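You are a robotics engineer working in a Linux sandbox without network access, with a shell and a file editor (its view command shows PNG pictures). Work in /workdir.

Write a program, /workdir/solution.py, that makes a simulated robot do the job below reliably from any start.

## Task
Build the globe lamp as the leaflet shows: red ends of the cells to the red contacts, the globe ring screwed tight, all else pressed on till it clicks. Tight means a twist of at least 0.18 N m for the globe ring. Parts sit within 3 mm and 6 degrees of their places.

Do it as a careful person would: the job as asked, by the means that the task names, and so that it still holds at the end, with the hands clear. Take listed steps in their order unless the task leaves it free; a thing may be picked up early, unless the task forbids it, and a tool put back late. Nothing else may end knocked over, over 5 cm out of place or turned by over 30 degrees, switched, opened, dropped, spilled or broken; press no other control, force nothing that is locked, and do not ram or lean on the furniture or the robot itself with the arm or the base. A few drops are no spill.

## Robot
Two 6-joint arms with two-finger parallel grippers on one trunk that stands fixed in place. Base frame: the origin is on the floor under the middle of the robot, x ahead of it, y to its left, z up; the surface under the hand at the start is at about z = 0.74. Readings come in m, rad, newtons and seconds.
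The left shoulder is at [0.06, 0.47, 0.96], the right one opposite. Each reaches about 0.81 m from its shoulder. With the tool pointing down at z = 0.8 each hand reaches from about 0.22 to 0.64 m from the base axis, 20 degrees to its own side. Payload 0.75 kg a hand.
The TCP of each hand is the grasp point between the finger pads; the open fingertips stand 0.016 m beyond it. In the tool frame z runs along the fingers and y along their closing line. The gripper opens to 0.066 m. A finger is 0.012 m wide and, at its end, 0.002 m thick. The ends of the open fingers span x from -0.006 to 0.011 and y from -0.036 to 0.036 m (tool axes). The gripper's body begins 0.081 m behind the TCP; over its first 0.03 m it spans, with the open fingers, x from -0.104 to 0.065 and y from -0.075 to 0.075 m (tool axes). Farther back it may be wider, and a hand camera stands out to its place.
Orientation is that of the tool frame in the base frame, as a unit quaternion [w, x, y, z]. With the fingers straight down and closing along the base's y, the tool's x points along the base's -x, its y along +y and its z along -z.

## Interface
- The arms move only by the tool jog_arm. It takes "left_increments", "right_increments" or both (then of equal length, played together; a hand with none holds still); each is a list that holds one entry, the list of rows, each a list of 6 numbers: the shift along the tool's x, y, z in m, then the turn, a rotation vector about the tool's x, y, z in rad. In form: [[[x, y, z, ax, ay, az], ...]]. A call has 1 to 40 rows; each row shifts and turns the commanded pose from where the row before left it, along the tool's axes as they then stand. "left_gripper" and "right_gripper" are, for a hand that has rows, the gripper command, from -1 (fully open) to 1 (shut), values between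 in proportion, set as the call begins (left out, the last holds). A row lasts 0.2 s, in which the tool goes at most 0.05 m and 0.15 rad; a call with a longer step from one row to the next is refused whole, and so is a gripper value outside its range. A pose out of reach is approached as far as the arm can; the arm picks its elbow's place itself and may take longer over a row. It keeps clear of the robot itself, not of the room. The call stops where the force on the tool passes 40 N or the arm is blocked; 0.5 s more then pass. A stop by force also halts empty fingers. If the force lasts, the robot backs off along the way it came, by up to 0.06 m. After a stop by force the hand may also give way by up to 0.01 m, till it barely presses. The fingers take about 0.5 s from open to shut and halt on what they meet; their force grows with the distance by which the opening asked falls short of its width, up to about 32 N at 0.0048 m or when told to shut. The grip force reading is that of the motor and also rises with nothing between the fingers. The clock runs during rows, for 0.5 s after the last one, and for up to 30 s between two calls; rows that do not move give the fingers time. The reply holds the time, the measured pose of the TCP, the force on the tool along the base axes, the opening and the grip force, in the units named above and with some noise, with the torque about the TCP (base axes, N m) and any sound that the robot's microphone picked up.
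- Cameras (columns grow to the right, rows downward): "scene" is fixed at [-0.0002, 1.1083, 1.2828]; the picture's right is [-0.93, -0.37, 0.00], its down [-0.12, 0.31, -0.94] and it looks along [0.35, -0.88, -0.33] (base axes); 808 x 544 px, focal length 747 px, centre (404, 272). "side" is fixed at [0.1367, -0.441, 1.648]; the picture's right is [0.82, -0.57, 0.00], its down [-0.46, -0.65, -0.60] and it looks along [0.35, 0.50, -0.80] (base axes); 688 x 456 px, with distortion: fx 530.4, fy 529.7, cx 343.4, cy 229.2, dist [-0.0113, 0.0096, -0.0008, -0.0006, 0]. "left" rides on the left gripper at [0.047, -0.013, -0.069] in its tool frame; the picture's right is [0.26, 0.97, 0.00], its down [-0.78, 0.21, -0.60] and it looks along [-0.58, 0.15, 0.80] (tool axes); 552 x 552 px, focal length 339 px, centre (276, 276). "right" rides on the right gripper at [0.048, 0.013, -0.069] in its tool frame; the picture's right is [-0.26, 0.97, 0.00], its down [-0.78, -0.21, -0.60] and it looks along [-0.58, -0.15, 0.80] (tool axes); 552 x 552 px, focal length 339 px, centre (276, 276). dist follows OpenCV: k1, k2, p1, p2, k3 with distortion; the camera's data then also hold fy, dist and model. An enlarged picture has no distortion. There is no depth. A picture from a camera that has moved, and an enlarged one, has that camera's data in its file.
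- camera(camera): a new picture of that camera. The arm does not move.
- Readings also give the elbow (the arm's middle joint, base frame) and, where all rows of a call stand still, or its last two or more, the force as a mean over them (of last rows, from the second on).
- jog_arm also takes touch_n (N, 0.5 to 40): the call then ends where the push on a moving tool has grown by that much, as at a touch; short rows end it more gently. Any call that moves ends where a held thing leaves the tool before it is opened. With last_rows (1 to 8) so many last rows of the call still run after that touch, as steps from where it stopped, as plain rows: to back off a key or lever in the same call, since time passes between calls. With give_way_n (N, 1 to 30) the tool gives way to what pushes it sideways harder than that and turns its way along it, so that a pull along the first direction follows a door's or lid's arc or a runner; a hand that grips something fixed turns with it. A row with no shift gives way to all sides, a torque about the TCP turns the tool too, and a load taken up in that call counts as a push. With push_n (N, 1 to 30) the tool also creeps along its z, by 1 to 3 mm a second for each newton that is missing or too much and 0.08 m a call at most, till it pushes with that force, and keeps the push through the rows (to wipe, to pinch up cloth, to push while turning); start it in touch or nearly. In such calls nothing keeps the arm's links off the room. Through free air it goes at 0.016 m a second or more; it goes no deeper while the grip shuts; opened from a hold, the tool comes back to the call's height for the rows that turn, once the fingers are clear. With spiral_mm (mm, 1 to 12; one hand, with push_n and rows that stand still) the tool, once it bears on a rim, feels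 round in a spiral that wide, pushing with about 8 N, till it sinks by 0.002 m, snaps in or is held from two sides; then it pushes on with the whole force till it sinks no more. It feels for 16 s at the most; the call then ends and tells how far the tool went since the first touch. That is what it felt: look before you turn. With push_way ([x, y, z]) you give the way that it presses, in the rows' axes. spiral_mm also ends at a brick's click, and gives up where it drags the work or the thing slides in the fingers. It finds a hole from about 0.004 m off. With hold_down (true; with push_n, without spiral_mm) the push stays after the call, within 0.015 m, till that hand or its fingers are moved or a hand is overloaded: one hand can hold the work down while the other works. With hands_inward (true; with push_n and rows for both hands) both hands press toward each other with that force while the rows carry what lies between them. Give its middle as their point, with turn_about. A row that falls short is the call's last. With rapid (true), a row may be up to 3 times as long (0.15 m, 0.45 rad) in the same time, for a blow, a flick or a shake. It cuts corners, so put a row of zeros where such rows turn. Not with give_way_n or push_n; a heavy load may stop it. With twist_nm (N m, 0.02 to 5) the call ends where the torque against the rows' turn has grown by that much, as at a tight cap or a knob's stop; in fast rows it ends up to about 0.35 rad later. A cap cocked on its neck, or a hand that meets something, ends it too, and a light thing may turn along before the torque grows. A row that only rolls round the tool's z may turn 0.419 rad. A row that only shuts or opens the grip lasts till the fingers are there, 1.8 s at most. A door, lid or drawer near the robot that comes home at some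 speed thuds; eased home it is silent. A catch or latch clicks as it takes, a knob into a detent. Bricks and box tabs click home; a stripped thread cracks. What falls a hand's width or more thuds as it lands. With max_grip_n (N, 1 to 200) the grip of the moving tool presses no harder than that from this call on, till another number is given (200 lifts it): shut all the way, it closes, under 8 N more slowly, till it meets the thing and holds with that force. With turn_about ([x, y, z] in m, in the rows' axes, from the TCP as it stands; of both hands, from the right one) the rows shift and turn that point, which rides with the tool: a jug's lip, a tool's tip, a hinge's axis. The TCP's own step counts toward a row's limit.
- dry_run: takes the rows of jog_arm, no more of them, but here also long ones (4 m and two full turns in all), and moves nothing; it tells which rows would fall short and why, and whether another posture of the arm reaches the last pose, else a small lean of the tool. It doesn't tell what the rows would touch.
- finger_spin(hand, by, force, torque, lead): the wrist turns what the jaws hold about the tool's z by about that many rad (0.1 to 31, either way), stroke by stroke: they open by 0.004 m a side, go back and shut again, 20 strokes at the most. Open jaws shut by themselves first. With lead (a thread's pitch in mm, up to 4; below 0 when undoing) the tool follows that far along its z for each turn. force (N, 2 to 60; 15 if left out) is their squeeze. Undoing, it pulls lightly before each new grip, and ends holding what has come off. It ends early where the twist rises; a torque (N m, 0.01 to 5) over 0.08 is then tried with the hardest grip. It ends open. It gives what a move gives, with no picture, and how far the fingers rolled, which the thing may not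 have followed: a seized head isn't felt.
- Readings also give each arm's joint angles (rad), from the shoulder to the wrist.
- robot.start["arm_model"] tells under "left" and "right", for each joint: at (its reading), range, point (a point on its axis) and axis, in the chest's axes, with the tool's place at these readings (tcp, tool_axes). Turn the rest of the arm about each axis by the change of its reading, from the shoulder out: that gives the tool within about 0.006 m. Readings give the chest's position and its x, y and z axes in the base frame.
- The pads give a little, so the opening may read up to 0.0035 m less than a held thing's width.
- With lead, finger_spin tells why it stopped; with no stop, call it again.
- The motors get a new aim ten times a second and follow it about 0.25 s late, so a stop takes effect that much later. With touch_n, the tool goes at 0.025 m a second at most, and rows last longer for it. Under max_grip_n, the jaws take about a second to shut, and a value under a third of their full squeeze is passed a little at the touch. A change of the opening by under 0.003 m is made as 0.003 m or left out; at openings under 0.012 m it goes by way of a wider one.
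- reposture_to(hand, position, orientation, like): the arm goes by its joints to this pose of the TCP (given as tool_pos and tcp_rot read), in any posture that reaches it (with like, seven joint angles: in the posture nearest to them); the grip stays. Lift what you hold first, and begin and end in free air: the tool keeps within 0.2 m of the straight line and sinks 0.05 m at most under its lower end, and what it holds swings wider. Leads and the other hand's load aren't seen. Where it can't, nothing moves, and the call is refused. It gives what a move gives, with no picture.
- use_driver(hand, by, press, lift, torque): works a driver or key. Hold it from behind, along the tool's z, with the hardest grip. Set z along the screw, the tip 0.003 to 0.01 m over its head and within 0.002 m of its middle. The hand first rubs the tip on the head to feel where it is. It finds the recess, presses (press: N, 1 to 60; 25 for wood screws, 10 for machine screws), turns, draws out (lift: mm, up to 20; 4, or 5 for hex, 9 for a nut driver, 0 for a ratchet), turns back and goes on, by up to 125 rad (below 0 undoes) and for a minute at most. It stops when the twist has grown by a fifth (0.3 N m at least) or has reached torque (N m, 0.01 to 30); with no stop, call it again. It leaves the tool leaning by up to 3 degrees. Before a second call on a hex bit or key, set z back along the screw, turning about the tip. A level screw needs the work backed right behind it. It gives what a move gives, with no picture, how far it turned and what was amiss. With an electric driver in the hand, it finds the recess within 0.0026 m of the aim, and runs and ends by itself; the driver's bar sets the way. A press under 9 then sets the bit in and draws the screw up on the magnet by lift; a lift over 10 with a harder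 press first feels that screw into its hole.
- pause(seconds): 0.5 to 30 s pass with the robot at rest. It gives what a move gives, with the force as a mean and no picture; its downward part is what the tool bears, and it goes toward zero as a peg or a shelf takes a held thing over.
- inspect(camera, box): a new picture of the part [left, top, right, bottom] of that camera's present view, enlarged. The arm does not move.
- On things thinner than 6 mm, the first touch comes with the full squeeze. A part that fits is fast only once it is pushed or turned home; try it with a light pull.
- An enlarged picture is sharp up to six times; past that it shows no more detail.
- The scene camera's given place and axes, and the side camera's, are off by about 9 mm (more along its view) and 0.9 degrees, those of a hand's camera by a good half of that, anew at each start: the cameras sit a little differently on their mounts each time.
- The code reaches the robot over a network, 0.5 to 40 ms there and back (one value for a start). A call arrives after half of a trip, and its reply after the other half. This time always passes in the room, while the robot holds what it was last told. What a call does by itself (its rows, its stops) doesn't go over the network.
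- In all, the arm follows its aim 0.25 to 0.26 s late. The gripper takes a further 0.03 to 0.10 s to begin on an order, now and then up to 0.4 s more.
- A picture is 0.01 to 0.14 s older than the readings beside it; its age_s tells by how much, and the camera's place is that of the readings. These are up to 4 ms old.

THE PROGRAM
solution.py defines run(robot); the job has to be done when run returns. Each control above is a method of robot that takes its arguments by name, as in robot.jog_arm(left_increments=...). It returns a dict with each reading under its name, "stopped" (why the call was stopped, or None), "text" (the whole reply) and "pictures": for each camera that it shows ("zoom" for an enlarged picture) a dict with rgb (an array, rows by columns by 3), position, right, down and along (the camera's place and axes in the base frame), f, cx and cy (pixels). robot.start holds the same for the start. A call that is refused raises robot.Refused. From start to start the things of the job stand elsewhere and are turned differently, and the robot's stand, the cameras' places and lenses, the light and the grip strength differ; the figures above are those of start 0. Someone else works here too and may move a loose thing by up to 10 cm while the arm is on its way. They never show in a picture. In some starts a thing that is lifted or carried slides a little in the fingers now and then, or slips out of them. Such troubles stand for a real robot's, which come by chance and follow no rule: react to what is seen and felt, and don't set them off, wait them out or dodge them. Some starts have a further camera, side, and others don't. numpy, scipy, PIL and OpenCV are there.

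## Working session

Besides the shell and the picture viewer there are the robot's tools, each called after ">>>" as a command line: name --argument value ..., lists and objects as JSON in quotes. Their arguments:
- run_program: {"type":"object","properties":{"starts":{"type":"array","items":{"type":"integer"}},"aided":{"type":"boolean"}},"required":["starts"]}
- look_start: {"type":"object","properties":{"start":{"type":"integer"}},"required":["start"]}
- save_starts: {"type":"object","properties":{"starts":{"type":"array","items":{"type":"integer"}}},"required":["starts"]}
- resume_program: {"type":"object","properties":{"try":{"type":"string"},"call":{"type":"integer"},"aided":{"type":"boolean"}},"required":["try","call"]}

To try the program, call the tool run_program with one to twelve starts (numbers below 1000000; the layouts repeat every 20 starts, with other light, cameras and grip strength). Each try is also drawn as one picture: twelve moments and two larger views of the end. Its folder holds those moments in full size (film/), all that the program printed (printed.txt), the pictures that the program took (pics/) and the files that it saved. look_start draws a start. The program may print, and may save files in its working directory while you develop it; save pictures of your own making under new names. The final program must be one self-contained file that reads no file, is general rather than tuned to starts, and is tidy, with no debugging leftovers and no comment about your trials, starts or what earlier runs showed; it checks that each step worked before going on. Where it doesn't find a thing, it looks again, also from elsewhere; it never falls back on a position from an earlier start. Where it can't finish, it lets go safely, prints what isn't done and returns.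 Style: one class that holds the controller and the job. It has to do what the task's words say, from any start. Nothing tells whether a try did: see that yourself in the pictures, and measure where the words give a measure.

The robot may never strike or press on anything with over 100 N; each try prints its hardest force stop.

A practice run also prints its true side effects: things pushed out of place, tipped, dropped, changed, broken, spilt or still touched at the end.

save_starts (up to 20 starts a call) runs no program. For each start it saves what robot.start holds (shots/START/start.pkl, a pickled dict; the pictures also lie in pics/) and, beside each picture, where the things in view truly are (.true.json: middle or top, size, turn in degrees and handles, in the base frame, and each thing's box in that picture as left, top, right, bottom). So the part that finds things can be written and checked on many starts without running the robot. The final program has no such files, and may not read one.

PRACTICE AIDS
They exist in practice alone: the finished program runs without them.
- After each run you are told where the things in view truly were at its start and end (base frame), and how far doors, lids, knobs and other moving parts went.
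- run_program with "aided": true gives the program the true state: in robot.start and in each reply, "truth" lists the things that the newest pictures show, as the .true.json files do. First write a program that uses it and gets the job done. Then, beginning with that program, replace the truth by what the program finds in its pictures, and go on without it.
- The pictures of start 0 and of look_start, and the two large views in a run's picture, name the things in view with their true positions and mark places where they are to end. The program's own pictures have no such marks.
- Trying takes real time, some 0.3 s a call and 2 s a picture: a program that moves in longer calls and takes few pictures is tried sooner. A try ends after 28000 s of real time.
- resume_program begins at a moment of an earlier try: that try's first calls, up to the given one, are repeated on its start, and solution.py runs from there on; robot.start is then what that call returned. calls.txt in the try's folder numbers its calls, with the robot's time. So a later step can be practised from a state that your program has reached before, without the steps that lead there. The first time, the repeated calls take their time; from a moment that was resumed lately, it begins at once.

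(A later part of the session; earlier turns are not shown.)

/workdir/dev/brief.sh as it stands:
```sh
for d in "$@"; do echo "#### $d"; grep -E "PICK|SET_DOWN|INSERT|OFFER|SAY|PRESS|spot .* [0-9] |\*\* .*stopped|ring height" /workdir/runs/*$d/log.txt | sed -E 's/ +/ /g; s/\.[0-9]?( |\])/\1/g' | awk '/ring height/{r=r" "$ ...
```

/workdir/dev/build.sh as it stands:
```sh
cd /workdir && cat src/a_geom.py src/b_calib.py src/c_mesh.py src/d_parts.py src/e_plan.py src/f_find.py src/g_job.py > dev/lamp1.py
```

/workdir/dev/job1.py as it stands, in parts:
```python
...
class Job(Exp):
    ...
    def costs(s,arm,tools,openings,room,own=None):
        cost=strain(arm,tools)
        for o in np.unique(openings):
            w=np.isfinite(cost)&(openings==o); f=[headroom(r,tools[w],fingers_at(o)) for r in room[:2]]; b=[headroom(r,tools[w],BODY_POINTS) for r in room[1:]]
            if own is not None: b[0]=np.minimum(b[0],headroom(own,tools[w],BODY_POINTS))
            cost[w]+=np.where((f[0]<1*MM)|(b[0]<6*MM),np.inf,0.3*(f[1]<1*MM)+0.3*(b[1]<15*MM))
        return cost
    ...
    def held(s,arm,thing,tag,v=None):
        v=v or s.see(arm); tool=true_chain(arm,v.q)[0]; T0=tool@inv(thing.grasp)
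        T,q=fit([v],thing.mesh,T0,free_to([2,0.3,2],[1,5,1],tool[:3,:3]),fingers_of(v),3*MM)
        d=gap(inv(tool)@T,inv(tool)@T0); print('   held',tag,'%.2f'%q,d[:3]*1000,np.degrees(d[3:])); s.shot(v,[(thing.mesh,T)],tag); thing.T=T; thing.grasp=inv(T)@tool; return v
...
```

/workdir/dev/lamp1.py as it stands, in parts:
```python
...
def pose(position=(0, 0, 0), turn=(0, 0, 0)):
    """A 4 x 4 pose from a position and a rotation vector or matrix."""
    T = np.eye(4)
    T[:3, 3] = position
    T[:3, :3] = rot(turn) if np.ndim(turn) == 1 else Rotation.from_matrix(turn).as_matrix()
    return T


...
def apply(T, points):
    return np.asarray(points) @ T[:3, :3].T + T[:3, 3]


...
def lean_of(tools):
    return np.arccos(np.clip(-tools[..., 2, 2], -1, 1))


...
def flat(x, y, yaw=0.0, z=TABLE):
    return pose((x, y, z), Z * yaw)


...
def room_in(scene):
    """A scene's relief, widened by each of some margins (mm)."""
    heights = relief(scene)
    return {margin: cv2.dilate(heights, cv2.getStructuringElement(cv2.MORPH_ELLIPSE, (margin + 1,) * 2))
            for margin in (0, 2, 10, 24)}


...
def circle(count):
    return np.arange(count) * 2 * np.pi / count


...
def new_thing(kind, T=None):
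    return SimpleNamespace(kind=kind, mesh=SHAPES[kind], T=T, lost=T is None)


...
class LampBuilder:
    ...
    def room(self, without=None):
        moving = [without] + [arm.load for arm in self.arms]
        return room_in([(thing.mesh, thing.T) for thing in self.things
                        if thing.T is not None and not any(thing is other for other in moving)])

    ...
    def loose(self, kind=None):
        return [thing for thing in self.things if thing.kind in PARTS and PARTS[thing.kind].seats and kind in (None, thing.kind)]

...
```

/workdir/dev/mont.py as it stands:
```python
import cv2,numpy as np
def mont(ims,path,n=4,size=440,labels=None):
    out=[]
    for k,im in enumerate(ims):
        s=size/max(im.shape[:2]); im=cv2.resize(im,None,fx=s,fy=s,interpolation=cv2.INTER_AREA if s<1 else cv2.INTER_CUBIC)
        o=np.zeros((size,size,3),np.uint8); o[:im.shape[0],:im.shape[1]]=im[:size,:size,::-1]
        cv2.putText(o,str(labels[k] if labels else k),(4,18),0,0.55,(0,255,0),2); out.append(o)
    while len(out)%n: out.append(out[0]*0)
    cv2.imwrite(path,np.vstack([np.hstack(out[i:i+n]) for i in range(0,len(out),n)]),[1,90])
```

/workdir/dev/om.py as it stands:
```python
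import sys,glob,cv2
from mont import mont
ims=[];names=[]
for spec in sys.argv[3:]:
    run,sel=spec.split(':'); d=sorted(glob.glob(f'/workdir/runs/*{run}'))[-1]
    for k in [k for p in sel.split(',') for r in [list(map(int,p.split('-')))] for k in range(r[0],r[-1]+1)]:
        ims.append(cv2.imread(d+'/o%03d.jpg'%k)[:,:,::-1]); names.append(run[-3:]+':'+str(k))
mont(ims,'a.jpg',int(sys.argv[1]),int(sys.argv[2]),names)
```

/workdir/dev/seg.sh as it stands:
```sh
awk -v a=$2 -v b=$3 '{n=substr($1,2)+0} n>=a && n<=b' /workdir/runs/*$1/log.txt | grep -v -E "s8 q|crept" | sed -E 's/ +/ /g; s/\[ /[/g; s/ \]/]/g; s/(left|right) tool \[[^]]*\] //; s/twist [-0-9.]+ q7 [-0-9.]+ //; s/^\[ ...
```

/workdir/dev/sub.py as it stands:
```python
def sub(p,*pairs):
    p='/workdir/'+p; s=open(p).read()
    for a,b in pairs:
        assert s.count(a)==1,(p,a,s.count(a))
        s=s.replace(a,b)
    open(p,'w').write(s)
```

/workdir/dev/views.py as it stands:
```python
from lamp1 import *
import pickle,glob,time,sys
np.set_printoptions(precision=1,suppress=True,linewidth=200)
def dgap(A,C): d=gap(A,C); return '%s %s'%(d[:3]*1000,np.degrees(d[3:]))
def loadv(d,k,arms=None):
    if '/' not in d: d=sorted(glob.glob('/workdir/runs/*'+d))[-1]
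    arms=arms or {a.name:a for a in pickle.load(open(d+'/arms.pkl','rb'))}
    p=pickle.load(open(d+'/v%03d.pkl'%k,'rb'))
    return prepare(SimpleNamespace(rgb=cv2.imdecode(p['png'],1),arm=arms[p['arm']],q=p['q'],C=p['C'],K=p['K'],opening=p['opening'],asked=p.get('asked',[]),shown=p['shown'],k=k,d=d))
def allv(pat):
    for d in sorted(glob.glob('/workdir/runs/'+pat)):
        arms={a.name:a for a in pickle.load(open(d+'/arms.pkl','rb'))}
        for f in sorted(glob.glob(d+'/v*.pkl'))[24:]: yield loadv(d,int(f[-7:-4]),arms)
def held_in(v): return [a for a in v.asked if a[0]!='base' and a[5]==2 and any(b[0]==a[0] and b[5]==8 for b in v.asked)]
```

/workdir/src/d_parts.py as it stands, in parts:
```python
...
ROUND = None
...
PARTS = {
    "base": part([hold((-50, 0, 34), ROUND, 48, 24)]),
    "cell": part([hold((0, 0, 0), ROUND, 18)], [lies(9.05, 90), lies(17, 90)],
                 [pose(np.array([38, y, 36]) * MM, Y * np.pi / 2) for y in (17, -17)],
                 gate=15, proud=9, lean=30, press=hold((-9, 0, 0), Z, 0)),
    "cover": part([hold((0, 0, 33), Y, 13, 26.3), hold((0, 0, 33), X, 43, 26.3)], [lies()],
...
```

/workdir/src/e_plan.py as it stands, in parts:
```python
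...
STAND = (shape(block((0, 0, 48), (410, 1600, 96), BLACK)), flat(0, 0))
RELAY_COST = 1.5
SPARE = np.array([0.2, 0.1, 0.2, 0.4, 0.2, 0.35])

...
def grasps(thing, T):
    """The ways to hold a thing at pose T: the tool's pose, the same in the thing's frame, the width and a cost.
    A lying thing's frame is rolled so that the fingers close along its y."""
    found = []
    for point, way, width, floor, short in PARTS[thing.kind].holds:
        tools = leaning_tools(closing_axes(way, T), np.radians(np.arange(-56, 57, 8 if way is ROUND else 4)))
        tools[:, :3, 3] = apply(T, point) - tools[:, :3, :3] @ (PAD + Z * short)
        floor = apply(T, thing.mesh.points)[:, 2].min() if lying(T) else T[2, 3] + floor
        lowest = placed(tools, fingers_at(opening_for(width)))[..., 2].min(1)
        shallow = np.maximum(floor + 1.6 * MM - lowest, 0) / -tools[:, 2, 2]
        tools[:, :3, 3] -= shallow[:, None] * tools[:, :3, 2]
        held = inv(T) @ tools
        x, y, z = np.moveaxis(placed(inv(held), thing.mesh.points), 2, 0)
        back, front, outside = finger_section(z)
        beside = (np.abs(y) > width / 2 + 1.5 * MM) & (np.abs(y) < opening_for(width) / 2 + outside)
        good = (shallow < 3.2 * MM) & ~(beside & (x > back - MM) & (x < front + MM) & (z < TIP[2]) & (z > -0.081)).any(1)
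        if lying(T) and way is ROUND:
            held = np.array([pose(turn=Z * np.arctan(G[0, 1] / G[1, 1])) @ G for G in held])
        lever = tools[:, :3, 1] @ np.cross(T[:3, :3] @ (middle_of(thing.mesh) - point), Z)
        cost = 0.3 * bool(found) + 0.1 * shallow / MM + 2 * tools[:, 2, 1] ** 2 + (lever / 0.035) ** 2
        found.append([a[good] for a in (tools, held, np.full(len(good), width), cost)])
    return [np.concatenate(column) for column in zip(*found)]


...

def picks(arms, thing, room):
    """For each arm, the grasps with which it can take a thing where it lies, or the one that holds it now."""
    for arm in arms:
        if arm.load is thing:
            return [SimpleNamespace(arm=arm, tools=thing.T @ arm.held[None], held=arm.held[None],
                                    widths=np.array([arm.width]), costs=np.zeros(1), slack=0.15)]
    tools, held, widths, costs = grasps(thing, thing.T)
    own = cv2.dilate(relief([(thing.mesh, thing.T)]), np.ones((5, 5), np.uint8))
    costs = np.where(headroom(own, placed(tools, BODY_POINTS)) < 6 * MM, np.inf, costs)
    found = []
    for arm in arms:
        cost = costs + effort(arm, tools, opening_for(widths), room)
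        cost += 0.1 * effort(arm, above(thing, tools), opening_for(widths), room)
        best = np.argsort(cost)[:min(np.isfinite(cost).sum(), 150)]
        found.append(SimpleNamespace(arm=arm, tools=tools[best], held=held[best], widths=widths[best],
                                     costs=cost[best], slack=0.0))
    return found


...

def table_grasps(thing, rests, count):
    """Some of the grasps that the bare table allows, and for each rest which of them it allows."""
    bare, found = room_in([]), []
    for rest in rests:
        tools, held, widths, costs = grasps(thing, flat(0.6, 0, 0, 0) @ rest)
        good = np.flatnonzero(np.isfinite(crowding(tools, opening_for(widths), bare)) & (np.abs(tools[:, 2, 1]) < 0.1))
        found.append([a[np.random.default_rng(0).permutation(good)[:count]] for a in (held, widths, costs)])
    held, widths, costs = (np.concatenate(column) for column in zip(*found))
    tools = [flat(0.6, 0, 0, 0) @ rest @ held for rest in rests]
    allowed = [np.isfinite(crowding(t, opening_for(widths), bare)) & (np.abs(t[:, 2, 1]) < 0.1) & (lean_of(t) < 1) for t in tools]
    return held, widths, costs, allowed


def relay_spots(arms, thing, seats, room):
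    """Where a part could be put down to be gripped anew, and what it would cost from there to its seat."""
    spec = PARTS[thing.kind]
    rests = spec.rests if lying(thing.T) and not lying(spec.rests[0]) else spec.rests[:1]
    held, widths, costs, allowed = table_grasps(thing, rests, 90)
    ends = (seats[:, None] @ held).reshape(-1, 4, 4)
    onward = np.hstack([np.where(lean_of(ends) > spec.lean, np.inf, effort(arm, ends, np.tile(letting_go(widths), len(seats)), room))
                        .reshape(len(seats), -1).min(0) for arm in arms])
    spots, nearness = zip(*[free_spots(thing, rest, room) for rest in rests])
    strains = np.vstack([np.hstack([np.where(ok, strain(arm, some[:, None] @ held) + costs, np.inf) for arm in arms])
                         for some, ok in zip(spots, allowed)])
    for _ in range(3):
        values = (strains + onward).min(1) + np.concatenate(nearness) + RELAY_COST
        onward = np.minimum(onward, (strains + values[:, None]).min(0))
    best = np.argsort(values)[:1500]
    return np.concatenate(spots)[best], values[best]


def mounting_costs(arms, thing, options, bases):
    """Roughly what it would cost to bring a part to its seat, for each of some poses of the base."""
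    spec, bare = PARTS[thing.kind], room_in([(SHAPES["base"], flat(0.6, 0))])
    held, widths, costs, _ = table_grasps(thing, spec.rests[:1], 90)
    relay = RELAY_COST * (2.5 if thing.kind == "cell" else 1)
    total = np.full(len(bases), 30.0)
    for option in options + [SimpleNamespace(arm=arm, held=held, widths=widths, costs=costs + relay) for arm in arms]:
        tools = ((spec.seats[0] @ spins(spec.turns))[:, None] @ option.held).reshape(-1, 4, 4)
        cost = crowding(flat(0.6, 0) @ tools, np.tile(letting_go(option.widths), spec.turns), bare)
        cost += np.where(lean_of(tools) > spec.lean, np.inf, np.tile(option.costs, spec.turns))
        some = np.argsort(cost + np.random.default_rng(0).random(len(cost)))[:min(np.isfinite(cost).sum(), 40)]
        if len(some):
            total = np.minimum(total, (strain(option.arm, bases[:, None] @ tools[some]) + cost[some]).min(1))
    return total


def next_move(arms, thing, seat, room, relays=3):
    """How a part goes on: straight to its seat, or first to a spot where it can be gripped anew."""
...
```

```bash
cd /workdir/dev; python3 - <<'E'
from sub import sub
sub('src/e_plan.py',('np.radians(np.arange(-56, 57, 8 if way is ROUND else 4))','LEANS'),('''RELAY_COST = 1.5
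''','''LEANS = np.radians(np.r_[-56:57:8, -52, 52])
RELAY_COST = 1.5
'''),('''        best = np.argsort(cost)[:min(np.isfinite(cost).sum(), 150)]
''','''        best = some_of_each(np.argsort(cost)[:np.isfinite(cost).sum()], widths, 150)
'''),('''        found.append([a[np.random.default_rng(0).permutation(good)[:count]] for a in (held, widths, costs)])
''','''        some = some_of_each(np.random.default_rng(0).permutation(good), widths, 80)
        found.append((held[some], widths[some], costs[some]))
'''),('def table_grasps(thing, rests, count):','def table_grasps(thing, rests):'),('table_grasps(thing, rests, 90)','table_grasps(thing, rests)'),('table_grasps(thing, spec.rests[:1], 90)','table_grasps(thing, spec.rests[:1])'),
('''def picks(arms''','''def some_of_each(order, widths, count):
    """Of grasps in some order, the first ones of each width."""
    return np.concatenate([order[widths[order] == width][:count] for width in np.unique(widths)] or [order])


def picks(arms'''))
E
sh build.sh; cat > t20.py <<'E'
from views import *
def load(f):
    S=pickle.load(open(f,'rb')); B=LampBuilder.__new__(LampBuilder); vars(B).update(S); return B
def chainplan(B,t,k=0):
    o=''
    for _ in range(5):
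        m=next_move(B.arms,t,B.base.T@PARTS[t.kind].seats[k],B.room(t))
        if m.cost==np.inf: o+=' NONE'; break
        o+=' %s%.1f w%.0f l%.0f>%.0f'%(m.arm.name[0].upper(),m.cost,m.width*1000,np.degrees(lean_of(m.tool)),np.degrees(lean_of(m.goal@m.held))); t.T=m.goal
        if m.final: break
    return o
def state(d,step): return sorted(glob.glob(d+'/state*.pkl'),key=lambda f:int(f.split('state')[-1][:-4]))[step]
if __name__=='__main__':
  rng=np.random.default_rng(int(sys.argv[2]))
  for d in sorted(glob.glob('../runs/'+sys.argv[1])):
    for turn in ([0] if '57' in d else [])+list(rng.uniform(0,6.28,int(sys.argv[3]))):
        try: B=load(state(d,4))
        except IndexError: continue
        st=B.loose('stick')[0]; c=apply(st.T,(0,0,0.021))*(1,1,0); st.T=pose(c,Z*turn)@pose(-c)@st.T; t0=time.time(); print(d[-7:],'%.1f'%turn,chainplan(B,st),'%.0fs'%(time.time()-t0),flush=True)
E
(timeout 560 python3 t20.py '033*' 0 2 & timeout 560 python3 t20.py '031*' 1 3; wait)
```

```text
start34 3.2  L4.2 w17 l0>0 L2.6 w17 l40>61 3s
start47 4.0  L4.3 w17 l8>8 L2.6 w17 l40>61 3s
start34 6.0  L2.9 w17 l48>52 1s
start47 1.7  L3.2 w17 l41>60 1s
start34 0.9  L2.6 w17 l40>60 1s
start49 0.3  L2.7 w17 l41>61 1s
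start43 6.0  R4.3 w17 l52>49 1s
start49 0.1  L2.7 w17 l40>61 1s
start53 5.1  R5.7 w17 l48>53 1s
start53 5.7  NONE 0s
start57 0.0  L3.0 w17 l41>60 1s
start43 2.0  R4.5 w17 l11>8 L2.8 w17 l48>52 2s
start57 3.8  L2.8 w17 l48>51 1s
start57 4.6  L2.7 w17 l41>60 1s
start58 3.4  L2.8 w17 l52>48 1s
start43 2.7  R4.5 w17 l11>8 L2.8 w17 l48>52 2s
start44 5.2  L3.3 w17 l48>53 1s
start44 2.6  L6.9 w52 l40>40 L2.6 w17 l40>61 2s
start44 3.5  L6.8 w52 l40>40 L2.8 w17 l48>53 4s
start45 0.2  L4.0 w17 l50>53 1s
start45 4.7  L4.1 w17 l41>61 1s
start45 3.4  L4.2 w17 l50>53 1s
start46 2.1  R4.4 w17 l48>53 1s
start58 5.9  L4.7 w17 l18>16 R2.8 w17 l48>53 11s
start46 5.0  L6.6 w4 l41>41 L2.6 w17 l40>60 2s
start46 1.9  R4.2 w17 l48>53 1s
start59 5.1  L4.2 w17 l0>0 L2.6 w17 l40>61 2s
start59 0.0  L4.2 w17 l0>0 L2.6 w17 l40>61 2s
```

```bash
cd /workdir/dev; cat > t21.py <<'E'
from t20 import *
B=load(state('../runs/033_start53',4)); st=B.loose('stick')[0]; T0=st.T; c=apply(st.T,(0,0,0.021))*(1,1,0); bare=room_in([])
for back in (0,0.01,0.02,0.03):
    o=''
    for turn in circle(36):
        st.T=pose(c-back*np.array([0.8,0.6,0]),Z*turn)@pose(-c)@T0; p=picks(B.arms,st,bare)[1]; o+=' %2.0f'%(p.widths[0]*1000) if len(p.costs) else '  -'
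    print(back,o)
for kind in ('base','cell','cover','globe','ring','hat'):
    o=[]
    for turn in circle(12)[:12 if kind=='base' else 6]:
        for r in np.arange(0.78,0.6,-0.01):
            th=new_thing(kind,flat(0.06+r*0.8,-0.47+r*0.6,turn,0)@PARTS[kind].rests[0])
            if len(picks(B.arms[1:],th,bare)[0].costs): break
        o.append(round(float(r),2))
    print(kind,o)
E
python3 t21.py
```

```text
0  52  4  4 52  4  4  4  -  - 33 33 33 33 33 33 33 33  -  - 52  4  4  4  4  4 52 52  - 17 17 17 17 17 17  - 52
0.01  52  4  4  4  4  4  4 52 33 33 33 33 33 33 33 33 33 33 52  4  4  4  4  4  4 52 52 17 17 17 17 17 17 17 17 52
0.02   4  4  4  4  4  4  4  4 33 33 33 33 33 33 33 33 33 33 52  4  4  4  4  4  4  4 52 17 17 17 17 17 17 17 17 17
0.03   4  4  4  4  4  4  4  4 33 33 33 33 33 33 33 33 33 33  4  4  4  4  4  4  4  4 17 17 17 17 17 17 17 17 17 17
base [0.78, 0.78, 0.78, 0.77, 0.75, 0.72, 0.69, 0.68, 0.69, 0.7, 0.73, 0.76]
cell [0.7, 0.73, 0.72, 0.67, 0.65, 0.66]
cover [0.7, 0.74, 0.72, 0.7, 0.74, 0.72]
globe [0.73, 0.73, 0.73, 0.73, 0.73, 0.73]
ring [0.72, 0.72, 0.72, 0.72, 0.72, 0.72]
hat [0.72, 0.72, 0.72, 0.72, 0.72, 0.72]
```

>>> run_program --starts '[57,61,62,68,70,78]'

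```text
start 57: the program ran to its end; ended at 827 s after 457 calls; force stops 0; side effects: none; picture: runs/034_start57/film.png
truly, at the start (base frame, m): lamp base middle [0.413, 0.118, 0.761], turned -172.0 degrees; lamp globe middle [0.589, 0.261, 0.78], turned 176.0 degrees; lamp cell middle [0.514, -0.073, 0.757], turned -65.0 degrees; lamp cell middle [0.553, -0.054, 0.757], turned -65.0 degrees; cell cover middle [0.382, -0.042, 0.759], turned -17.0 degrees; light stick middle [0.499, 0.51, 0.753], turned 112.0 degrees; globe ring middle [0.509, 0.329, 0.749], turned 12.0 degrees; lamp hat middle [0.384, 0.458, 0.756], turned 91.0 degrees; wooden ring middle [0.429, 0.31, 0.745], turned -79.0 degrees; cell rest middle [0.532, -0.064, 0.746], turned -65.0 degrees; lamp leaflet middle [0.81, 0.176, 0.873], turned -77.0 degrees
truly, at the end (base frame, m): lamp base middle [0.315, 0.051, 0.761], turned -115.0 degrees; lamp globe middle [0.337, 0.096, 0.817], turned 146.0 degrees; lamp cell middle [0.316, 0.009, 0.776], turned -115.0 degrees; lamp cell middle [0.285, 0.023, 0.776], turned -114.0 degrees; cell cover middle [0.3, 0.016, 0.784], turned 65.0 degrees; light stick middle [0.337, 0.096, 0.791], turned 39.0 degrees; globe ring middle [0.337, 0.096, 0.779], turned -15.0 degrees; lamp hat middle [0.337, 0.096, 0.865], turned 64.0 degrees; wooden ring middle [0.429, 0.31, 0.745], turned -79.0 degrees
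Trouble: the globe is not where it was
The lamp is built.
calls 457 pics 87 real 1324 cpu 165 rss 456

start 61: the program ran to its end; ended at 660 s after 380 calls; force stops 0; side effects: none; picture: runs/034_start61/film.png
truly, at the start (base frame, m): lamp base middle [0.626, 0.116, 0.761], turned -89.0 degrees; lamp globe middle [0.503, -0.109, 0.78], turned 82.0 degrees; lamp cell middle [0.362, -0.021, 0.757], turned -139.0 degrees; lamp cell middle [0.391, -0.054, 0.757], turned -139.0 degrees; cell cover middle [0.481, -0.234, 0.759], turned 122.0 degrees; light stick middle [0.434, 0.313, 0.753], turned 106.0 degrees; globe ring middle [0.697, 0.267, 0.749], turned 168.0 degrees; lamp hat middle [0.437, 0.184, 0.756], turned 6.0 degrees; cell rest middle [0.375, -0.036, 0.746], turned -139.0 degrees; wooden ring middle [0.544, 0.245, 0.745], turned -103.0 degrees
truly, at the end (base frame, m): lamp base middle [0.306, 0.075, 0.761], turned -121.0 degrees; lamp globe middle [0.335, 0.118, 0.82], turned 117.0 degrees; lamp cell middle [0.302, 0.034, 0.776], turned -121.0 degrees; lamp cell middle [0.273, 0.051, 0.777], turned -121.0 degrees; cell cover middle [0.287, 0.042, 0.784], turned -121.0 degrees; light stick middle [0.332, 0.118, 0.79], turned 47.0 degrees; globe ring middle [0.331, 0.118, 0.791], turned 27.0 degrees; lamp hat middle [0.437, 0.184, 0.756], turned 6.0 degrees
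Trouble: the ring is not seen on the neck
Trouble: the ring is not seen on the neck
Trouble: the ring is not seen on the neck
Trouble: the ring is not seen on the neck
Trouble: the ring is not seen on the neck
Trouble: the ring is not seen on the neck
Trouble: the ring is not seen on the neck
Not done: tightening the ring, the hat
calls 380 pics 82 real 1132 cpu 150 rss 457

start 62: the program ran to its end; ended at 895 s after 516 calls; force stops 0; side effects: none; picture: runs/034_start62/film.png
truly, at the start (base frame, m): lamp base middle [0.487, -0.21, 0.761], turned 5.0 degrees; lamp globe middle [0.344, -0.127, 0.78], turned 131.0 degrees; lamp cell middle [0.547, -0.368, 0.757], turned -67.0 degrees; lamp cell middle [0.587, -0.351, 0.757], turned -67.0 degrees; cell cover middle [0.536, -0.519, 0.759], turned -101.0 degrees; light stick middle [0.521, -0.101, 0.753], turned 103.0 degrees; globe ring middle [0.326, 0.163, 0.749], turned -108.0 degrees; lamp hat middle [0.551, 0.077, 0.756], turned 122.0 degrees; wooden ring middle [0.465, 0.005, 0.745], turned -96.0 degrees; cell rest middle [0.566, -0.36, 0.746], turned -67.0 degrees
truly, at the end (base frame, m): lamp base middle [0.38, -0.258, 0.761], turned 29.0 degrees; lamp globe middle [0.336, -0.282, 0.817], turned 115.0 degrees; lamp cell middle [0.405, -0.225, 0.776], turned 28.0 degrees; lamp cell middle [0.421, -0.254, 0.777], turned 28.0 degrees; cell cover middle [0.413, -0.24, 0.784], turned -151.0 degrees; light stick middle [0.336, -0.282, 0.79], turned -91.0 degrees; globe ring middle [0.336, -0.282, 0.779], turned -178.0 degrees; lamp hat middle [0.336, -0.282, 0.865], turned 27.0 degrees; cell rest middle [0.565, -0.36, 0.746], turned -67.0 degrees
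Trouble: the base is not where it was
The lamp is built.
calls 516 pics 103 real 1382 cpu 163 rss 463

start 68: the program ran to its end; ended at 1150 s after 674 calls; force stops 0; side effects: none; picture: runs/034_start68/film.png
truly, at the start (base frame, m): lamp base middle [0.445, 0.046, 0.761], turned -169.0 degrees; lamp globe middle [0.617, -0.082, 0.78], turned -134.0 degrees; lamp cell middle [0.426, -0.215, 0.757], turned -60.0 degrees; lamp cell middle [0.464, -0.193, 0.757], turned -60.0 degrees; cell cover middle [0.62, -0.235, 0.759], turned 47.0 degrees; light stick middle [0.556, 0.157, 0.753], turned 169.0 degrees; globe ring middle [0.395, 0.277, 0.749], turned -151.0 degrees; lamp hat middle [0.548, 0.325, 0.756], turned -158.0 degrees; cell rest middle [0.444, -0.205, 0.746], turned -60.0 degrees; wooden ring middle [0.441, 0.161, 0.745], turned -87.0 degrees
truly, at the end (base frame, m): lamp base middle [0.335, 0.006, 0.761], turned -86.0 degrees; lamp globe middle [0.333, 0.056, 0.817], turned -109.0 degrees; lamp cell middle [0.321, -0.033, 0.776], turned -86.0 degrees; lamp cell middle [0.355, -0.031, 0.776], turned -86.0 degrees; cell cover middle [0.338, -0.032, 0.784], turned 94.0 degrees; light stick middle [0.332, 0.056, 0.79], turned -111.0 degrees; globe ring middle [0.332, 0.056, 0.779], turned 172.0 degrees; lamp hat middle [0.333, 0.056, 0.865], turned 94.0 degrees; cell rest middle [0.445, -0.204, 0.746], turned -60.0 degrees
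Trouble: the cover slipped out of the fingers
Trouble: the cover is not where it was
Trouble: the stick doesn't enter its seat
Trouble: the stick doesn't enter its seat
Trouble: the stick doesn't enter its seat
Trouble: the stick is not in its seat
Trouble: the globe was missed
The lamp is built.
calls 674 pics 119 real 1739 cpu 199 rss 457

start 70: the program ran to its end; ended at 940 s after 492 calls; force stops 0; side effects: none; picture: runs/034_start70/film.png
truly, at the start (base frame, m): lamp base middle [0.53, -0.094, 0.761], turned 61.0 degrees; lamp globe middle [0.374, -0.19, 0.78], turned 175.0 degrees; lamp cell middle [0.426, -0.313, 0.757], turned -85.0 degrees; lamp cell middle [0.47, -0.309, 0.757], turned -85.0 degrees; cell cover middle [0.266, -0.409, 0.759], turned 172.0 degrees; light stick middle [0.358, -0.088, 0.753], turned 129.0 degrees; globe ring middle [0.686, 0.183, 0.749], turned 139.0 degrees; lamp hat middle [0.554, 0.077, 0.756], turned -111.0 degrees; wooden ring middle [0.477, 0.076, 0.745], turned -105.0 degrees; cell rest middle [0.447, -0.311, 0.746], turned -85.0 degrees
truly, at the end (base frame, m): lamp base middle [0.477, -0.132, 0.761], turned 94.0 degrees; lamp globe middle [0.48, -0.182, 0.817], turned 154.0 degrees; lamp cell middle [0.49, -0.093, 0.776], turned 95.0 degrees; lamp cell middle [0.456, -0.095, 0.776], turned 95.0 degrees; cell cover middle [0.473, -0.094, 0.784], turned 95.0 degrees; light stick middle [0.48, -0.182, 0.791], turned -79.0 degrees; globe ring middle [0.48, -0.182, 0.779], turned -24.0 degrees; lamp hat middle [0.48, -0.182, 0.865], turned -85.0 degrees; cell rest middle [0.446, -0.311, 0.746], turned -85.0 degrees
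Trouble: the globe is not where it was
The lamp is built.
calls 492 pics 102 real 1449 cpu 196 rss 457

start 78: the program ran to its end; ended at 367 s after 133 calls; force stops 0; side effects: none; picture: runs/034_start78/film.png
truly, at the start (base frame, m): lamp base middle [0.584, 0.097, 0.761], turned -64.0 degrees; lamp globe middle [0.652, 0.323, 0.78], turned -44.0 degrees; lamp cell middle [0.389, -0.103, 0.757], turned -90.0 degrees; lamp cell middle [0.433, -0.104, 0.757], turned -90.0 degrees; cell cover middle [0.598, -0.218, 0.759], turned -94.0 degrees; light stick middle [0.456, 0.063, 0.753], turned -38.0 degrees; globe ring middle [0.547, 0.315, 0.749], turned 179.0 degrees; lamp hat middle [0.291, 0.038, 0.756], turned -100.0 degrees; cell rest middle [0.409, -0.103, 0.746], turned -90.0 degrees; wooden ring middle [0.463, 0.182, 0.745], turned -88.0 degrees
truly, at the end (base frame, m): lamp base middle [0.288, -0.126, 0.766], turned -89.0 degrees; lamp globe middle [0.652, 0.323, 0.78], turned -44.0 degrees; lamp cell middle [0.189, -0.143, 0.757], turned -107.0 degrees; lamp cell middle [0.227, -0.158, 0.757], turned -104.0 degrees; cell cover middle [0.598, -0.218, 0.759], turned -94.0 degrees; light stick middle [0.456, 0.063, 0.753], turned -38.0 degrees; globe ring middle [0.547, 0.315, 0.749], turned 179.0 degrees; lamp hat middle [0.291, 0.038, 0.756], turned -100.0 degrees; cell rest middle [0.208, -0.149, 0.746], turned -107.0 degrees
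Trouble: the base is not where it was
Trouble: the cell is not where it was
Trouble: the cell is not where it was
Trouble: the cell is out of the hands' reach
Trouble: the cell is out of the hands' reach
Trouble: the cell is out of the hands' reach
Trouble: the cell is out of the hands' reach
Not done: the first cell, the second cell, the cell cover, the light stick, the globe, the globe ring, tightening the ring, the hat
calls 133 pics 50 real 532 cpu 64 rss 457
```

```bash
cd /workdir/dev; sh seg.sh 034_start78 52 80 | cut -c1-140; python3 om.py 6 220 034_start78:25-30
```

```text
52 ========== mount ('cell', 0) checkpoint 52
52 PICK base left cost 9.2 w 48 lean 16>17 [588.9 93.8 0.6] tilt 1.0 yaw -64.8 -> [285. -125. 0.] tilt 0.0 yaw -90.0
56 match base pic [25] s6 q 0.21 col 0.35 [-6.2 -5.5 -0.2] [0. -0. 1.2]
56 LOSE base is not where it was
56 SAY Trouble: the base is not where it was
64 spot base 3 [617.5 18.4 0.1] tilt 0.3 yaw -63.9
64 PICK base left cost 12.1 w 48 lean 40>40 [617.5 18.4 0.1] tilt 0.3 yaw -63.9 -> [285. -125. 0.] tilt 0.0 yaw -90.0
68 match base pic [29] s6 q 0.84 col 0.81 [0. 0.4 -0.4] [-0. -0. 0.1]
70 match base pic [30] s2 q 0.83 col 0.83 [-0.1 -0.2 -0.2] [-0. -0. -0.]
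74 settle 2 [0.1 0.1 -0.9] [0.1 -0. -0.1]
75 shut F [-12.1 6.2 5.8] open 49.2
77 match base pic [31] s2 q 0.83 col 0.86 [-1.3 1.4 -12.6] [-0.5 -1.8 -1.5]
77 SET_DOWN base left lean 39 [285. -125. 0.] tilt 0.0 yaw -90.0
79 match base pic [32] s2 q 0.89 col 0.81 [1.3 9.8 -10.5] [12.6 -2.2 -0.8]
```

View /workdir/dev/a.jpg

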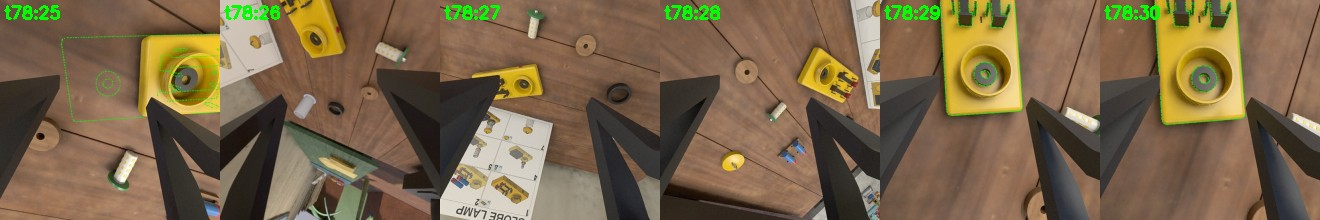

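```bash
cd /workdir/dev; sh seg.sh 034_start78 80 92 | cut -c1-140; python3 om.py 4 300 034_start78:31-34; for f in ../runs/03[134]*/log.txt; do grep -A12 "PICK base" $f | grep -E "PICK base|shut|SET_DOWN|match base.* s2 " | tail -6 | sed -E 's/ +/ /g' | awk '/PICK/{l=$11} /shut/{o=$NF; s=1} /match/&&s{sub(/.*col [0-9.]+/,""); m=m $0} END{print l,o,m}'; done
```

```text
86 match base pic [33] s6 q 0.54 col 0.79 [4.5 -7. -0.2] [-0. 0. 0.7]
86 PICK cell right cost 0.0 w 18 lean 0>0 [391.6 -105.2 17.3] tilt 90.0 yaw -90.7 -> [307. -169.8 35.7] tilt 90.0 yaw -89.3
90 match cell pic [34] s6 q 0.00 col 0.00 [0.2 -0.4 0.] [0. 0. -0.3]
90 LOSE cell is not where it was
90 SAY Trouble: the cell is not where it was
16>16 49.6  [ 0.3 -0.3 1.3] [-0.8 -1.5 -0.1] [-0. -0. -0.] [0.1 0. 0. ]
0>1 49.6  [0. 0.5 0.4] [ 0.3 -0. 0.2] [ 0.3 0.4 -6.2] [0.8 0.1 0.2]
16>16 49.0  [-1.2 0.1 0.8] [-0.3 -0.3 -0.3] [-0. -0. 0.] [-0.2 -0.2 -0. ]
24>25 49.3  [ 1.3 -0.5 0.2] [-0.4 -1. -0.4] [ 0.3 0.4 -0.9] [ 0.9 -2.1 -1. ]
24>24 49.4  [-0.5 -0.1 0.9] [-1.7 -0.9 -0.7] [-0.1 -0. 0.1] [-0.1 0. -0. ]
8>9 49.6  [ 0.1 -0.4 0.5] [-0.4 -1.5 0. ] [-0.1 -0. -0. ] [0. 0. 0.]
16>16 49.6  [-0.8 -0.1 0.2] [-0.4 -0. -0.5] [-0. -0. -0.3] [ 0.2 -0.1 0. ]
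24>24 49.3  [ 0.6 -0.1 -0.1] [-1.3 -0.7 0.4] [-0.2 0. -0.2] [ 0.1 0.3 -0. ]
16>17 49.1  [-0.9 0.5 0.4] [ 0.1 -0.8 -0.3] [-0. 0. -0.1] [-0. 0.1 -0. ]
8>8 49.4  [ 0.2 -0.3 0.3] [-0.4 -0.2 0.1] [ 0.1 0. -0. ] [-0.1 -0.1 0.1]
16>17 49.1  [ 0.9 -0.1 1.1] [-0.3 -2.1 -0.2] [-0.2 -0. -0.3] [ 0.5 0.3 -0. ]
16>16 49.0  [ 0.6 -0.4 -0.3] [-0.5 -0.2 -0.4] [ 0.1 0.1 -0.1] [ 0. -0.1 -0. ]
8>8 49.4  [0.1 0. 0.5] [ 0.1 -0.1 0.1] [0. 0. 0.1] [-0.2 -0. -0. ]
24>25 49.6  [ 0.1 -0.2 -0.1] [-0.2 -1.3 -0.1] [-0.1 0. 0.1] [-0. 0.1 -0.1]
0>1 49.5  [-0.7 -0.2 -0.8] [-0.2 0.8 0.1] [-0. -0. -0.1] [-0. 0.1 0. ]
24>24 49.6  [-0.1 -0.4 0.1] [-1.6 -0.2 -0.1] [1. 0.1 2.2] [-0.3 2.9 1.4]
8>9 49.6  [ 0.5 -0.2 -0.2] [-1.1 -0.6 -0.4] [ 0. -0. -0.2] [-0.1 0.2 -0.1]
40>40 49.2  [ -1.3 1.4 -12.6] [-0.5 -1.8 -1.5] [ 1.3 9.8 -10.5] [12.6 -2.2 -0.8]
```

View /workdir/dev/a.jpg

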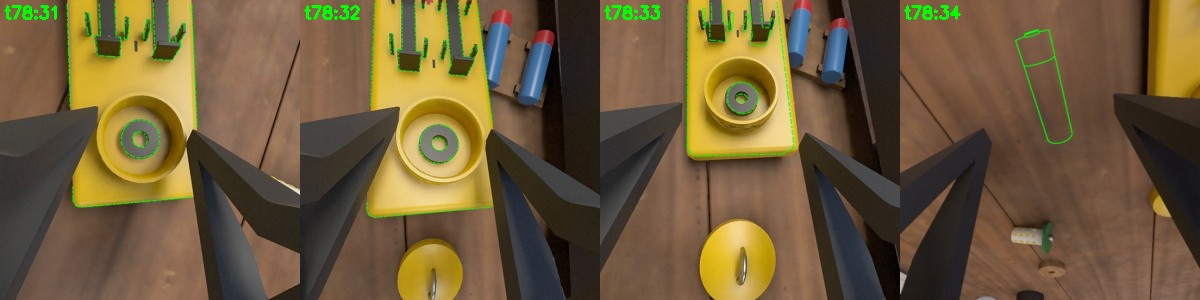

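```bash
cd /workdir/dev; sh brief.sh 034_start68 | sed -n 10,60p | cut -c1-120; grep -n "INSERT ring" ../runs/034_start61/log.txt | cut -c1-100
```

```text
[146 276] PICK cover right cost 0 w 13 lean 16>17 [ 616 -238 -0] tilt 0 yaw -133 -> [335 -39 24 ] tilt 0 yaw -90.1
[158 291] INSERT cover right lean 17 [335 -39 24 ] tilt 0 yaw -90.1
[159 291] ** jog_arm {'stopped in row 19 (right hand)': 'the held thing left the tool; the commanded pose is now the mea
[159 296] SAY Trouble: the cover slipped out of the fingers
[169 320] spot cover 3 [411 -63 -0] tilt 1 yaw -95.5
[169 320] PICK cover right cost 0 w 13 lean 8>9 [411 -63 -0] tilt 1 yaw -95 -> [335 -39 24 ] tilt 0 yaw -90.1
[173 331] SAY Trouble: the cover is not where it was
[180 351] spot cover 3 [423 -65 -0] tilt 0 yaw 83.5
[180 351] PICK cover right cost 0 w 13 lean 8>8 [423 -65 -0] tilt 0 yaw 83 -> [335 -39 24 ] tilt 0 yaw 89.9
[195 372] INSERT cover right lean 8 [335 -39 24 ] tilt 0 yaw 89.9
[230 411] OFFER -1 clicked
[235 418] PICK stick left cost 2 w 17 lean 48>52 [556 134 16] tilt 100 yaw 97 -> [335 48 30] tilt 0 yaw -120.5
[250 440] INSERT stick left lean 52 [335 48 30] tilt 0 yaw -120.5
[269 472] OFFER 3 
[282 487] OFFER 3 
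[305 511] OFFER -11 
[307 514] SAY Trouble: the stick doesn't enter its seat
[307 514] INSERT stick left lean 49 [334 47 30 ] tilt 0 yaw -105.4
[329 541] OFFER -5 
[331 544] SAY Trouble: the stick doesn't enter its seat
[331 544] INSERT stick left lean 49 [334 47 30 ] tilt 0 yaw -105.1
[353 571] OFFER -6 
[355 573] SAY Trouble: the stick doesn't enter its seat
[355 573] INSERT stick left lean 49 [334 47 30 ] tilt 0 yaw -105.1
[371 594] OFFER -3 
[375 600] PRESS stick
[389 619] SAY Trouble: the stick is not in its seat
[397 644] spot stick 3 [332 43 46] tilt 79 yaw 72.6
[397 644] PICK stick left cost 1 w 17 lean 40>40 [332 43 46] tilt 79 yaw 72 -> [334 48 29] tilt 0 yaw -90.0
[410 662] INSERT stick left lean 40 [334 48 29] tilt 0 yaw -90.0
[431 695] OFFER 0 clicked
[436 702] PICK globe right cost 1 w 42 lean 32>32 [614 -85 0] tilt 0 yaw -2 -> [334 47 37] tilt 0 yaw 29.9
[451 730] SAY Trouble: the globe was missed
[458 749] spot globe 3 [614 -87 0] tilt 0 yaw -140.4
[458 749] PICK globe right cost 1 w 42 lean 32>32 [614 -87 0] tilt 0 yaw -140 -> [334 47 37] tilt 0 yaw -120.1
[472 774] INSERT globe right lean 31 [334 47 37] tilt 0 yaw -120.1
[486 798] OFFER 0 
[492 809] PICK ring left cost 0 w 58 lean 8>8 [393 274 0] tilt 0 yaw -146 -> [334 49 35] tilt 0 yaw 179.8
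[504 827] INSERT ring left lean 8 [334 49 35] tilt 0 yaw 179.8
[533 867] OFFER 0 
  ring heights  36 36 34 34 33 33 31 31
[615 1053] ** jog_arm {'stopped in row 26 (left hand)': 'the torque grew by the amount asked; the commanded pose is now 
  ring heights  30
[633 1081] PICK hat left cost 0 w 54 lean 0>0 [546 321 0] tilt 0 yaw -159 -> [330 53 108] tilt 0 yaw 93.0
[643 1098] INSERT hat left lean 1 [330 53 108] tilt 0 yaw 93.0
[667 1135] OFFER 0 clicked
[674 1150] SAY The lamp is built.
219:[281 481] INSERT ring left lean 24 [335.  117.   35.6] tilt 0.0 yaw -31.0
```

```bash
cd /workdir/dev; sh seg.sh 034_start68 245 330 | cut -c1-110 | awk '$2!="."||($1>=286&&$1<=304&&$1%2==0)||($1>=262&&$1<=268)'; sh seg.sh 034_start68 436 451 | cut -c1-110; grep -h -A8 "PICK globe" ../runs/03*/log.txt | grep shut | awk '{printf "%s ",$NF}'
```

```text
247 settle 4 [2.2 -1.3 -0.3] [0.4 -0.3 -0.5]
248 shut F [16.3 -4.9 -0.2] open 15.8
250 match stick pic [62] s2 q 0.59 col 0.61 [-0.1 -0.2 -0.4] [1. 0.2 0.2]
250 INSERT stick left lean 52 [335.2 48.4 30.2] tilt 0.1 yaw -120.5
253 match stick pic [63] s2 q 0.79 col 0.70 [-0.7 -0.9 -4.1] [-0.4 0.5 -0.]
253 match base pic [63] s6 q 0.94 col 0.93 [-0.4 -0.8 -0.1] [0. 0.1 0.]
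256 match stick pic [64] s2 q 0.73 col 0.72 [-0. -0. -0.7] [0.5 -0.4 0.1]
256 match base pic [64] s2 q 0.85 col 0.83 [-0.2 -0.1 0.1] [0. 0.1 -0.]
260 settle 3 [-0.2 0.3 0.2] [-0.2 0.2 0.3]
260 bear 34 F [11.8 -11.4 -9.6] open 15.8 [-0.2 0.3 7.2] [-0.2 0.2 0.3]
262 . F [-2.5 3.1 4.7] open 15.8 [-0.6 -0.2 5.3] [-0.7 -0.2 -0.2]
263 . F [-5.3 7.4 8.8] open 15.8 [-1.3 -0.6 4.1] [-0.6 0.2 0.1]
264 . F [-3.4 1.2 -5.1] open 15.8 [-1.1 -0.5 3.9] [-0.4 0.1 0.2]
265 . F [-10.1 10.8 13.3] open 15.8 [-1. -0.5 3.8] [-0.4 0. 0.1]
266 . F [-9.2 7.4 13.6] open 15.8 [-1. -0.5 3.8] [-0.4 0. 0.1]
267 . F [-8.9 4.3 17.6] open 15.8 [-0.2 -0.3 3.4] [-0. -0.3 -0.1]
268 . F [-1.7 -2. 19.1] open 15.8 [0.4 0.5 3.2] [0.4 -1. -0.6]
269 OFFER 3.2 
271 match stick pic [65] s2 q 0.80 col 0.73 [-0.9 -1.2 0.5] [-2.2 1.9 0.]
271 match base pic [65] s2 q 0.83 col 0.83 [0. 0.1 0.1] [0. 0.1 0.2]
275 settle 3 [0.1 0. -0.2] [0.3 -0.3 0.1]
275 bear 34 F [5.2 -6. -8.5] open 15.8 [0.1 -2. 6.8] [0.3 -0.3 0.1]
282 OFFER 3.9 
284 match stick pic [66] s2 q 0.76 col 0.76 [-0.1 -0.5 -0.7] [-0.4 -0.6 0.]
284 match base pic [66] s2 q 0.85 col 0.79 [0.1 -0.3 -0.1] [0. 0.1 -0.1]
293 settle 8 [-0.8 -0.5 1.5] [0.1 0.3 -0.5]
293 bear 34 F [-6.5 3.7 4.3] open 15.8 [1.2 -0.5 8.5] [0.1 0.3 -0.5]
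294 . F [-6.4 5.2 5.] open 15.8 [3.7 0.2 6.] [0.1 0. -0.1]
296 . F [-1.2 2.8 5.] open 15.8 [-1.4 -1.7 6.9] [-0.2 0.5 -0.9]
298 . F [-8.8 9.8 11.] open 15.8 [1.8 0. 3.3] [0.3 0.5 -0.2]
300 . F [-6.8 0.2 20.4] open 15.8 [1.8 0.2 2.8] [1. -1.9 -2.2]
302 . F [3.6 -7.3 26.7] open 15.8 [2. 0.9 2.3] [0.4 -1.5 -1.6]
304 . F [9.9 -5. 23.8] open 16.1 [8.4 16.1 -11.5] [2.8 -1.8 -1.3]
305 OFFER -11.5 
307 SAY Trouble: the stick doesn't enter its seat
307 INSERT stick left lean 49 [334.7 47.3 30.] tilt 0.1 yaw -105.4
309 match stick pic [68] s2 q 0.40 col 0.57 [0.6 1.4 -3.] [2. 1.4 0.]
309 match base pic [68] s6 q 0.88 col 0.83 [-0.6 0.5 0.4] [-0. 0.1 0.5]
312 match stick pic [69] s2 q 0.20 col 0.56 [0.3 2. 1.8] [-3.1 -0.4 0.]
312 match base pic [69] s2 q 0.81 col 0.80 [0.1 0.1 0.] [-0. 0.1 -0.3]
320 settle 7 [-0.1 -0.3 -0.7] [0.2 0.2 -0.4]
320 bear 34 F [-9. 9.2 5.4] open 15.8 [-0.1 -0.3 6.3] [0.2 0.2 -0.4]
329 OFFER -5.3 
330 match stick pic [70] s2 q 0.26 col 0.61 [0.7 2.1 -0.9] [-2.8 1.2 -0.1]
436 ========== mount ('globe',) checkpoint 436
436 PICK globe right cost 1.7 w 42 lean 32>32 [614.2 -85.4 0.3] tilt 0.1 yaw -2.5 -> [334. 47.5 37.1] tilt 0.1
440 match globe pic [87] s6 q 1.00 col 0.99 [0. 0.2 0.3] [0. -0. -3.5]
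442 match globe pic [88] s2 q 1.00 col 0.99 [0. -0.2 0.4] [-0. -0. -0.8]
448 settle 4 [-3.4 -2.5 -9.4] [-0.5 0.8 0.5]
449 shut F [4.5 4.4 -2.7] open 47.4
451 LOSE globe was missed
451 SAY Trouble: the globe was missed
40.6 40.6 40.7 40.3 40.3 40.2 40.3 40.3 40.3 40.7 40.2 40.3 40.7 40.2 40.5 47.4 40.9 40.5 
```

```bash
cd /workdir/dev; cat > jd.py <<'E'
import pickle,sys,numpy as np
np.set_printoptions(precision=0,suppress=True,linewidth=200)
D=pickle.load(open('../runs/%s/data.pkl'%sys.argv[1],'rb')); p=None
for n,name,aim,q,F,Tq,lags in D:
    if int(sys.argv[2])<=n<=int(sys.argv[3]): print(n,name[0],'daim',(aim-p[0])*1000,'dq',(q-p[1])*1000,'lag',(aim-q)*1000,'L',lags[:,1:3].T.ravel()*1000,'F',F)
    p=aim,q
E
python3 jd.py 034_start68 441 449 | sed -E 's/\.//g; s/ +/ /g'; python3 om.py 4 330 034_start68:62-64 034_start68:66-69 034_start68:72
```

```text
441 r daim [ 12 43 -35 -78 24 127] dq [ 12 44 -42 -75 17 120] lag [ 5 5 1 -15 2 11] L [-22 9 -11 12] F [-14 -13 2]
443 r daim [0 0 0 0 0 0] dq [ 2 0 0 -7 0 7] lag [ 4 5 1 -8 2 4] L [-22 7 -3 18] F [-15 -14 2]
444 r daim [ -20 312 -338 18 27 -25] dq [ -15 313 -340 17 30 -19] lag [-2 3 3 -7 -0 -2] L [-22 7 -3 18] F [-23 -16 5]
445 r daim [-7 0 0 0 0 0] dq [ -9 4 -1 4 -4 -11] lag [ 1 -1 4 -11 3 9] L [-22 6 0 20] F [8 8 2]
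446 r daim [ 0 -27 0 9 5 0] dq [-1 -0 1 12 9 -0] lag [ 1 -27 3 -13 0 9] L [-22 6 0 20] F [13 10 -5]
447 r daim [ 0 -6 0 0 -13 0] dq [-0 0 0 2 -7 -1] lag [ 2 -33 3 -16 -6 10] L [-26 6 0 20] F [ 3 2 -6]
448 r daim [ 0 -8 21 0 -4 -18] dq [ 0 0 16 -2 -9 -14] lag [ 2 -41 8 -14 -1 6] L [-32 6 0 20] F [16 13 -8]
449 r daim [0 0 0 0 0 0] dq [-2 -1 0 2 2 -2] lag [ 4 -41 7 -15 -3 9] L [-39 6 -7 12] F [ 4 4 -3]
```

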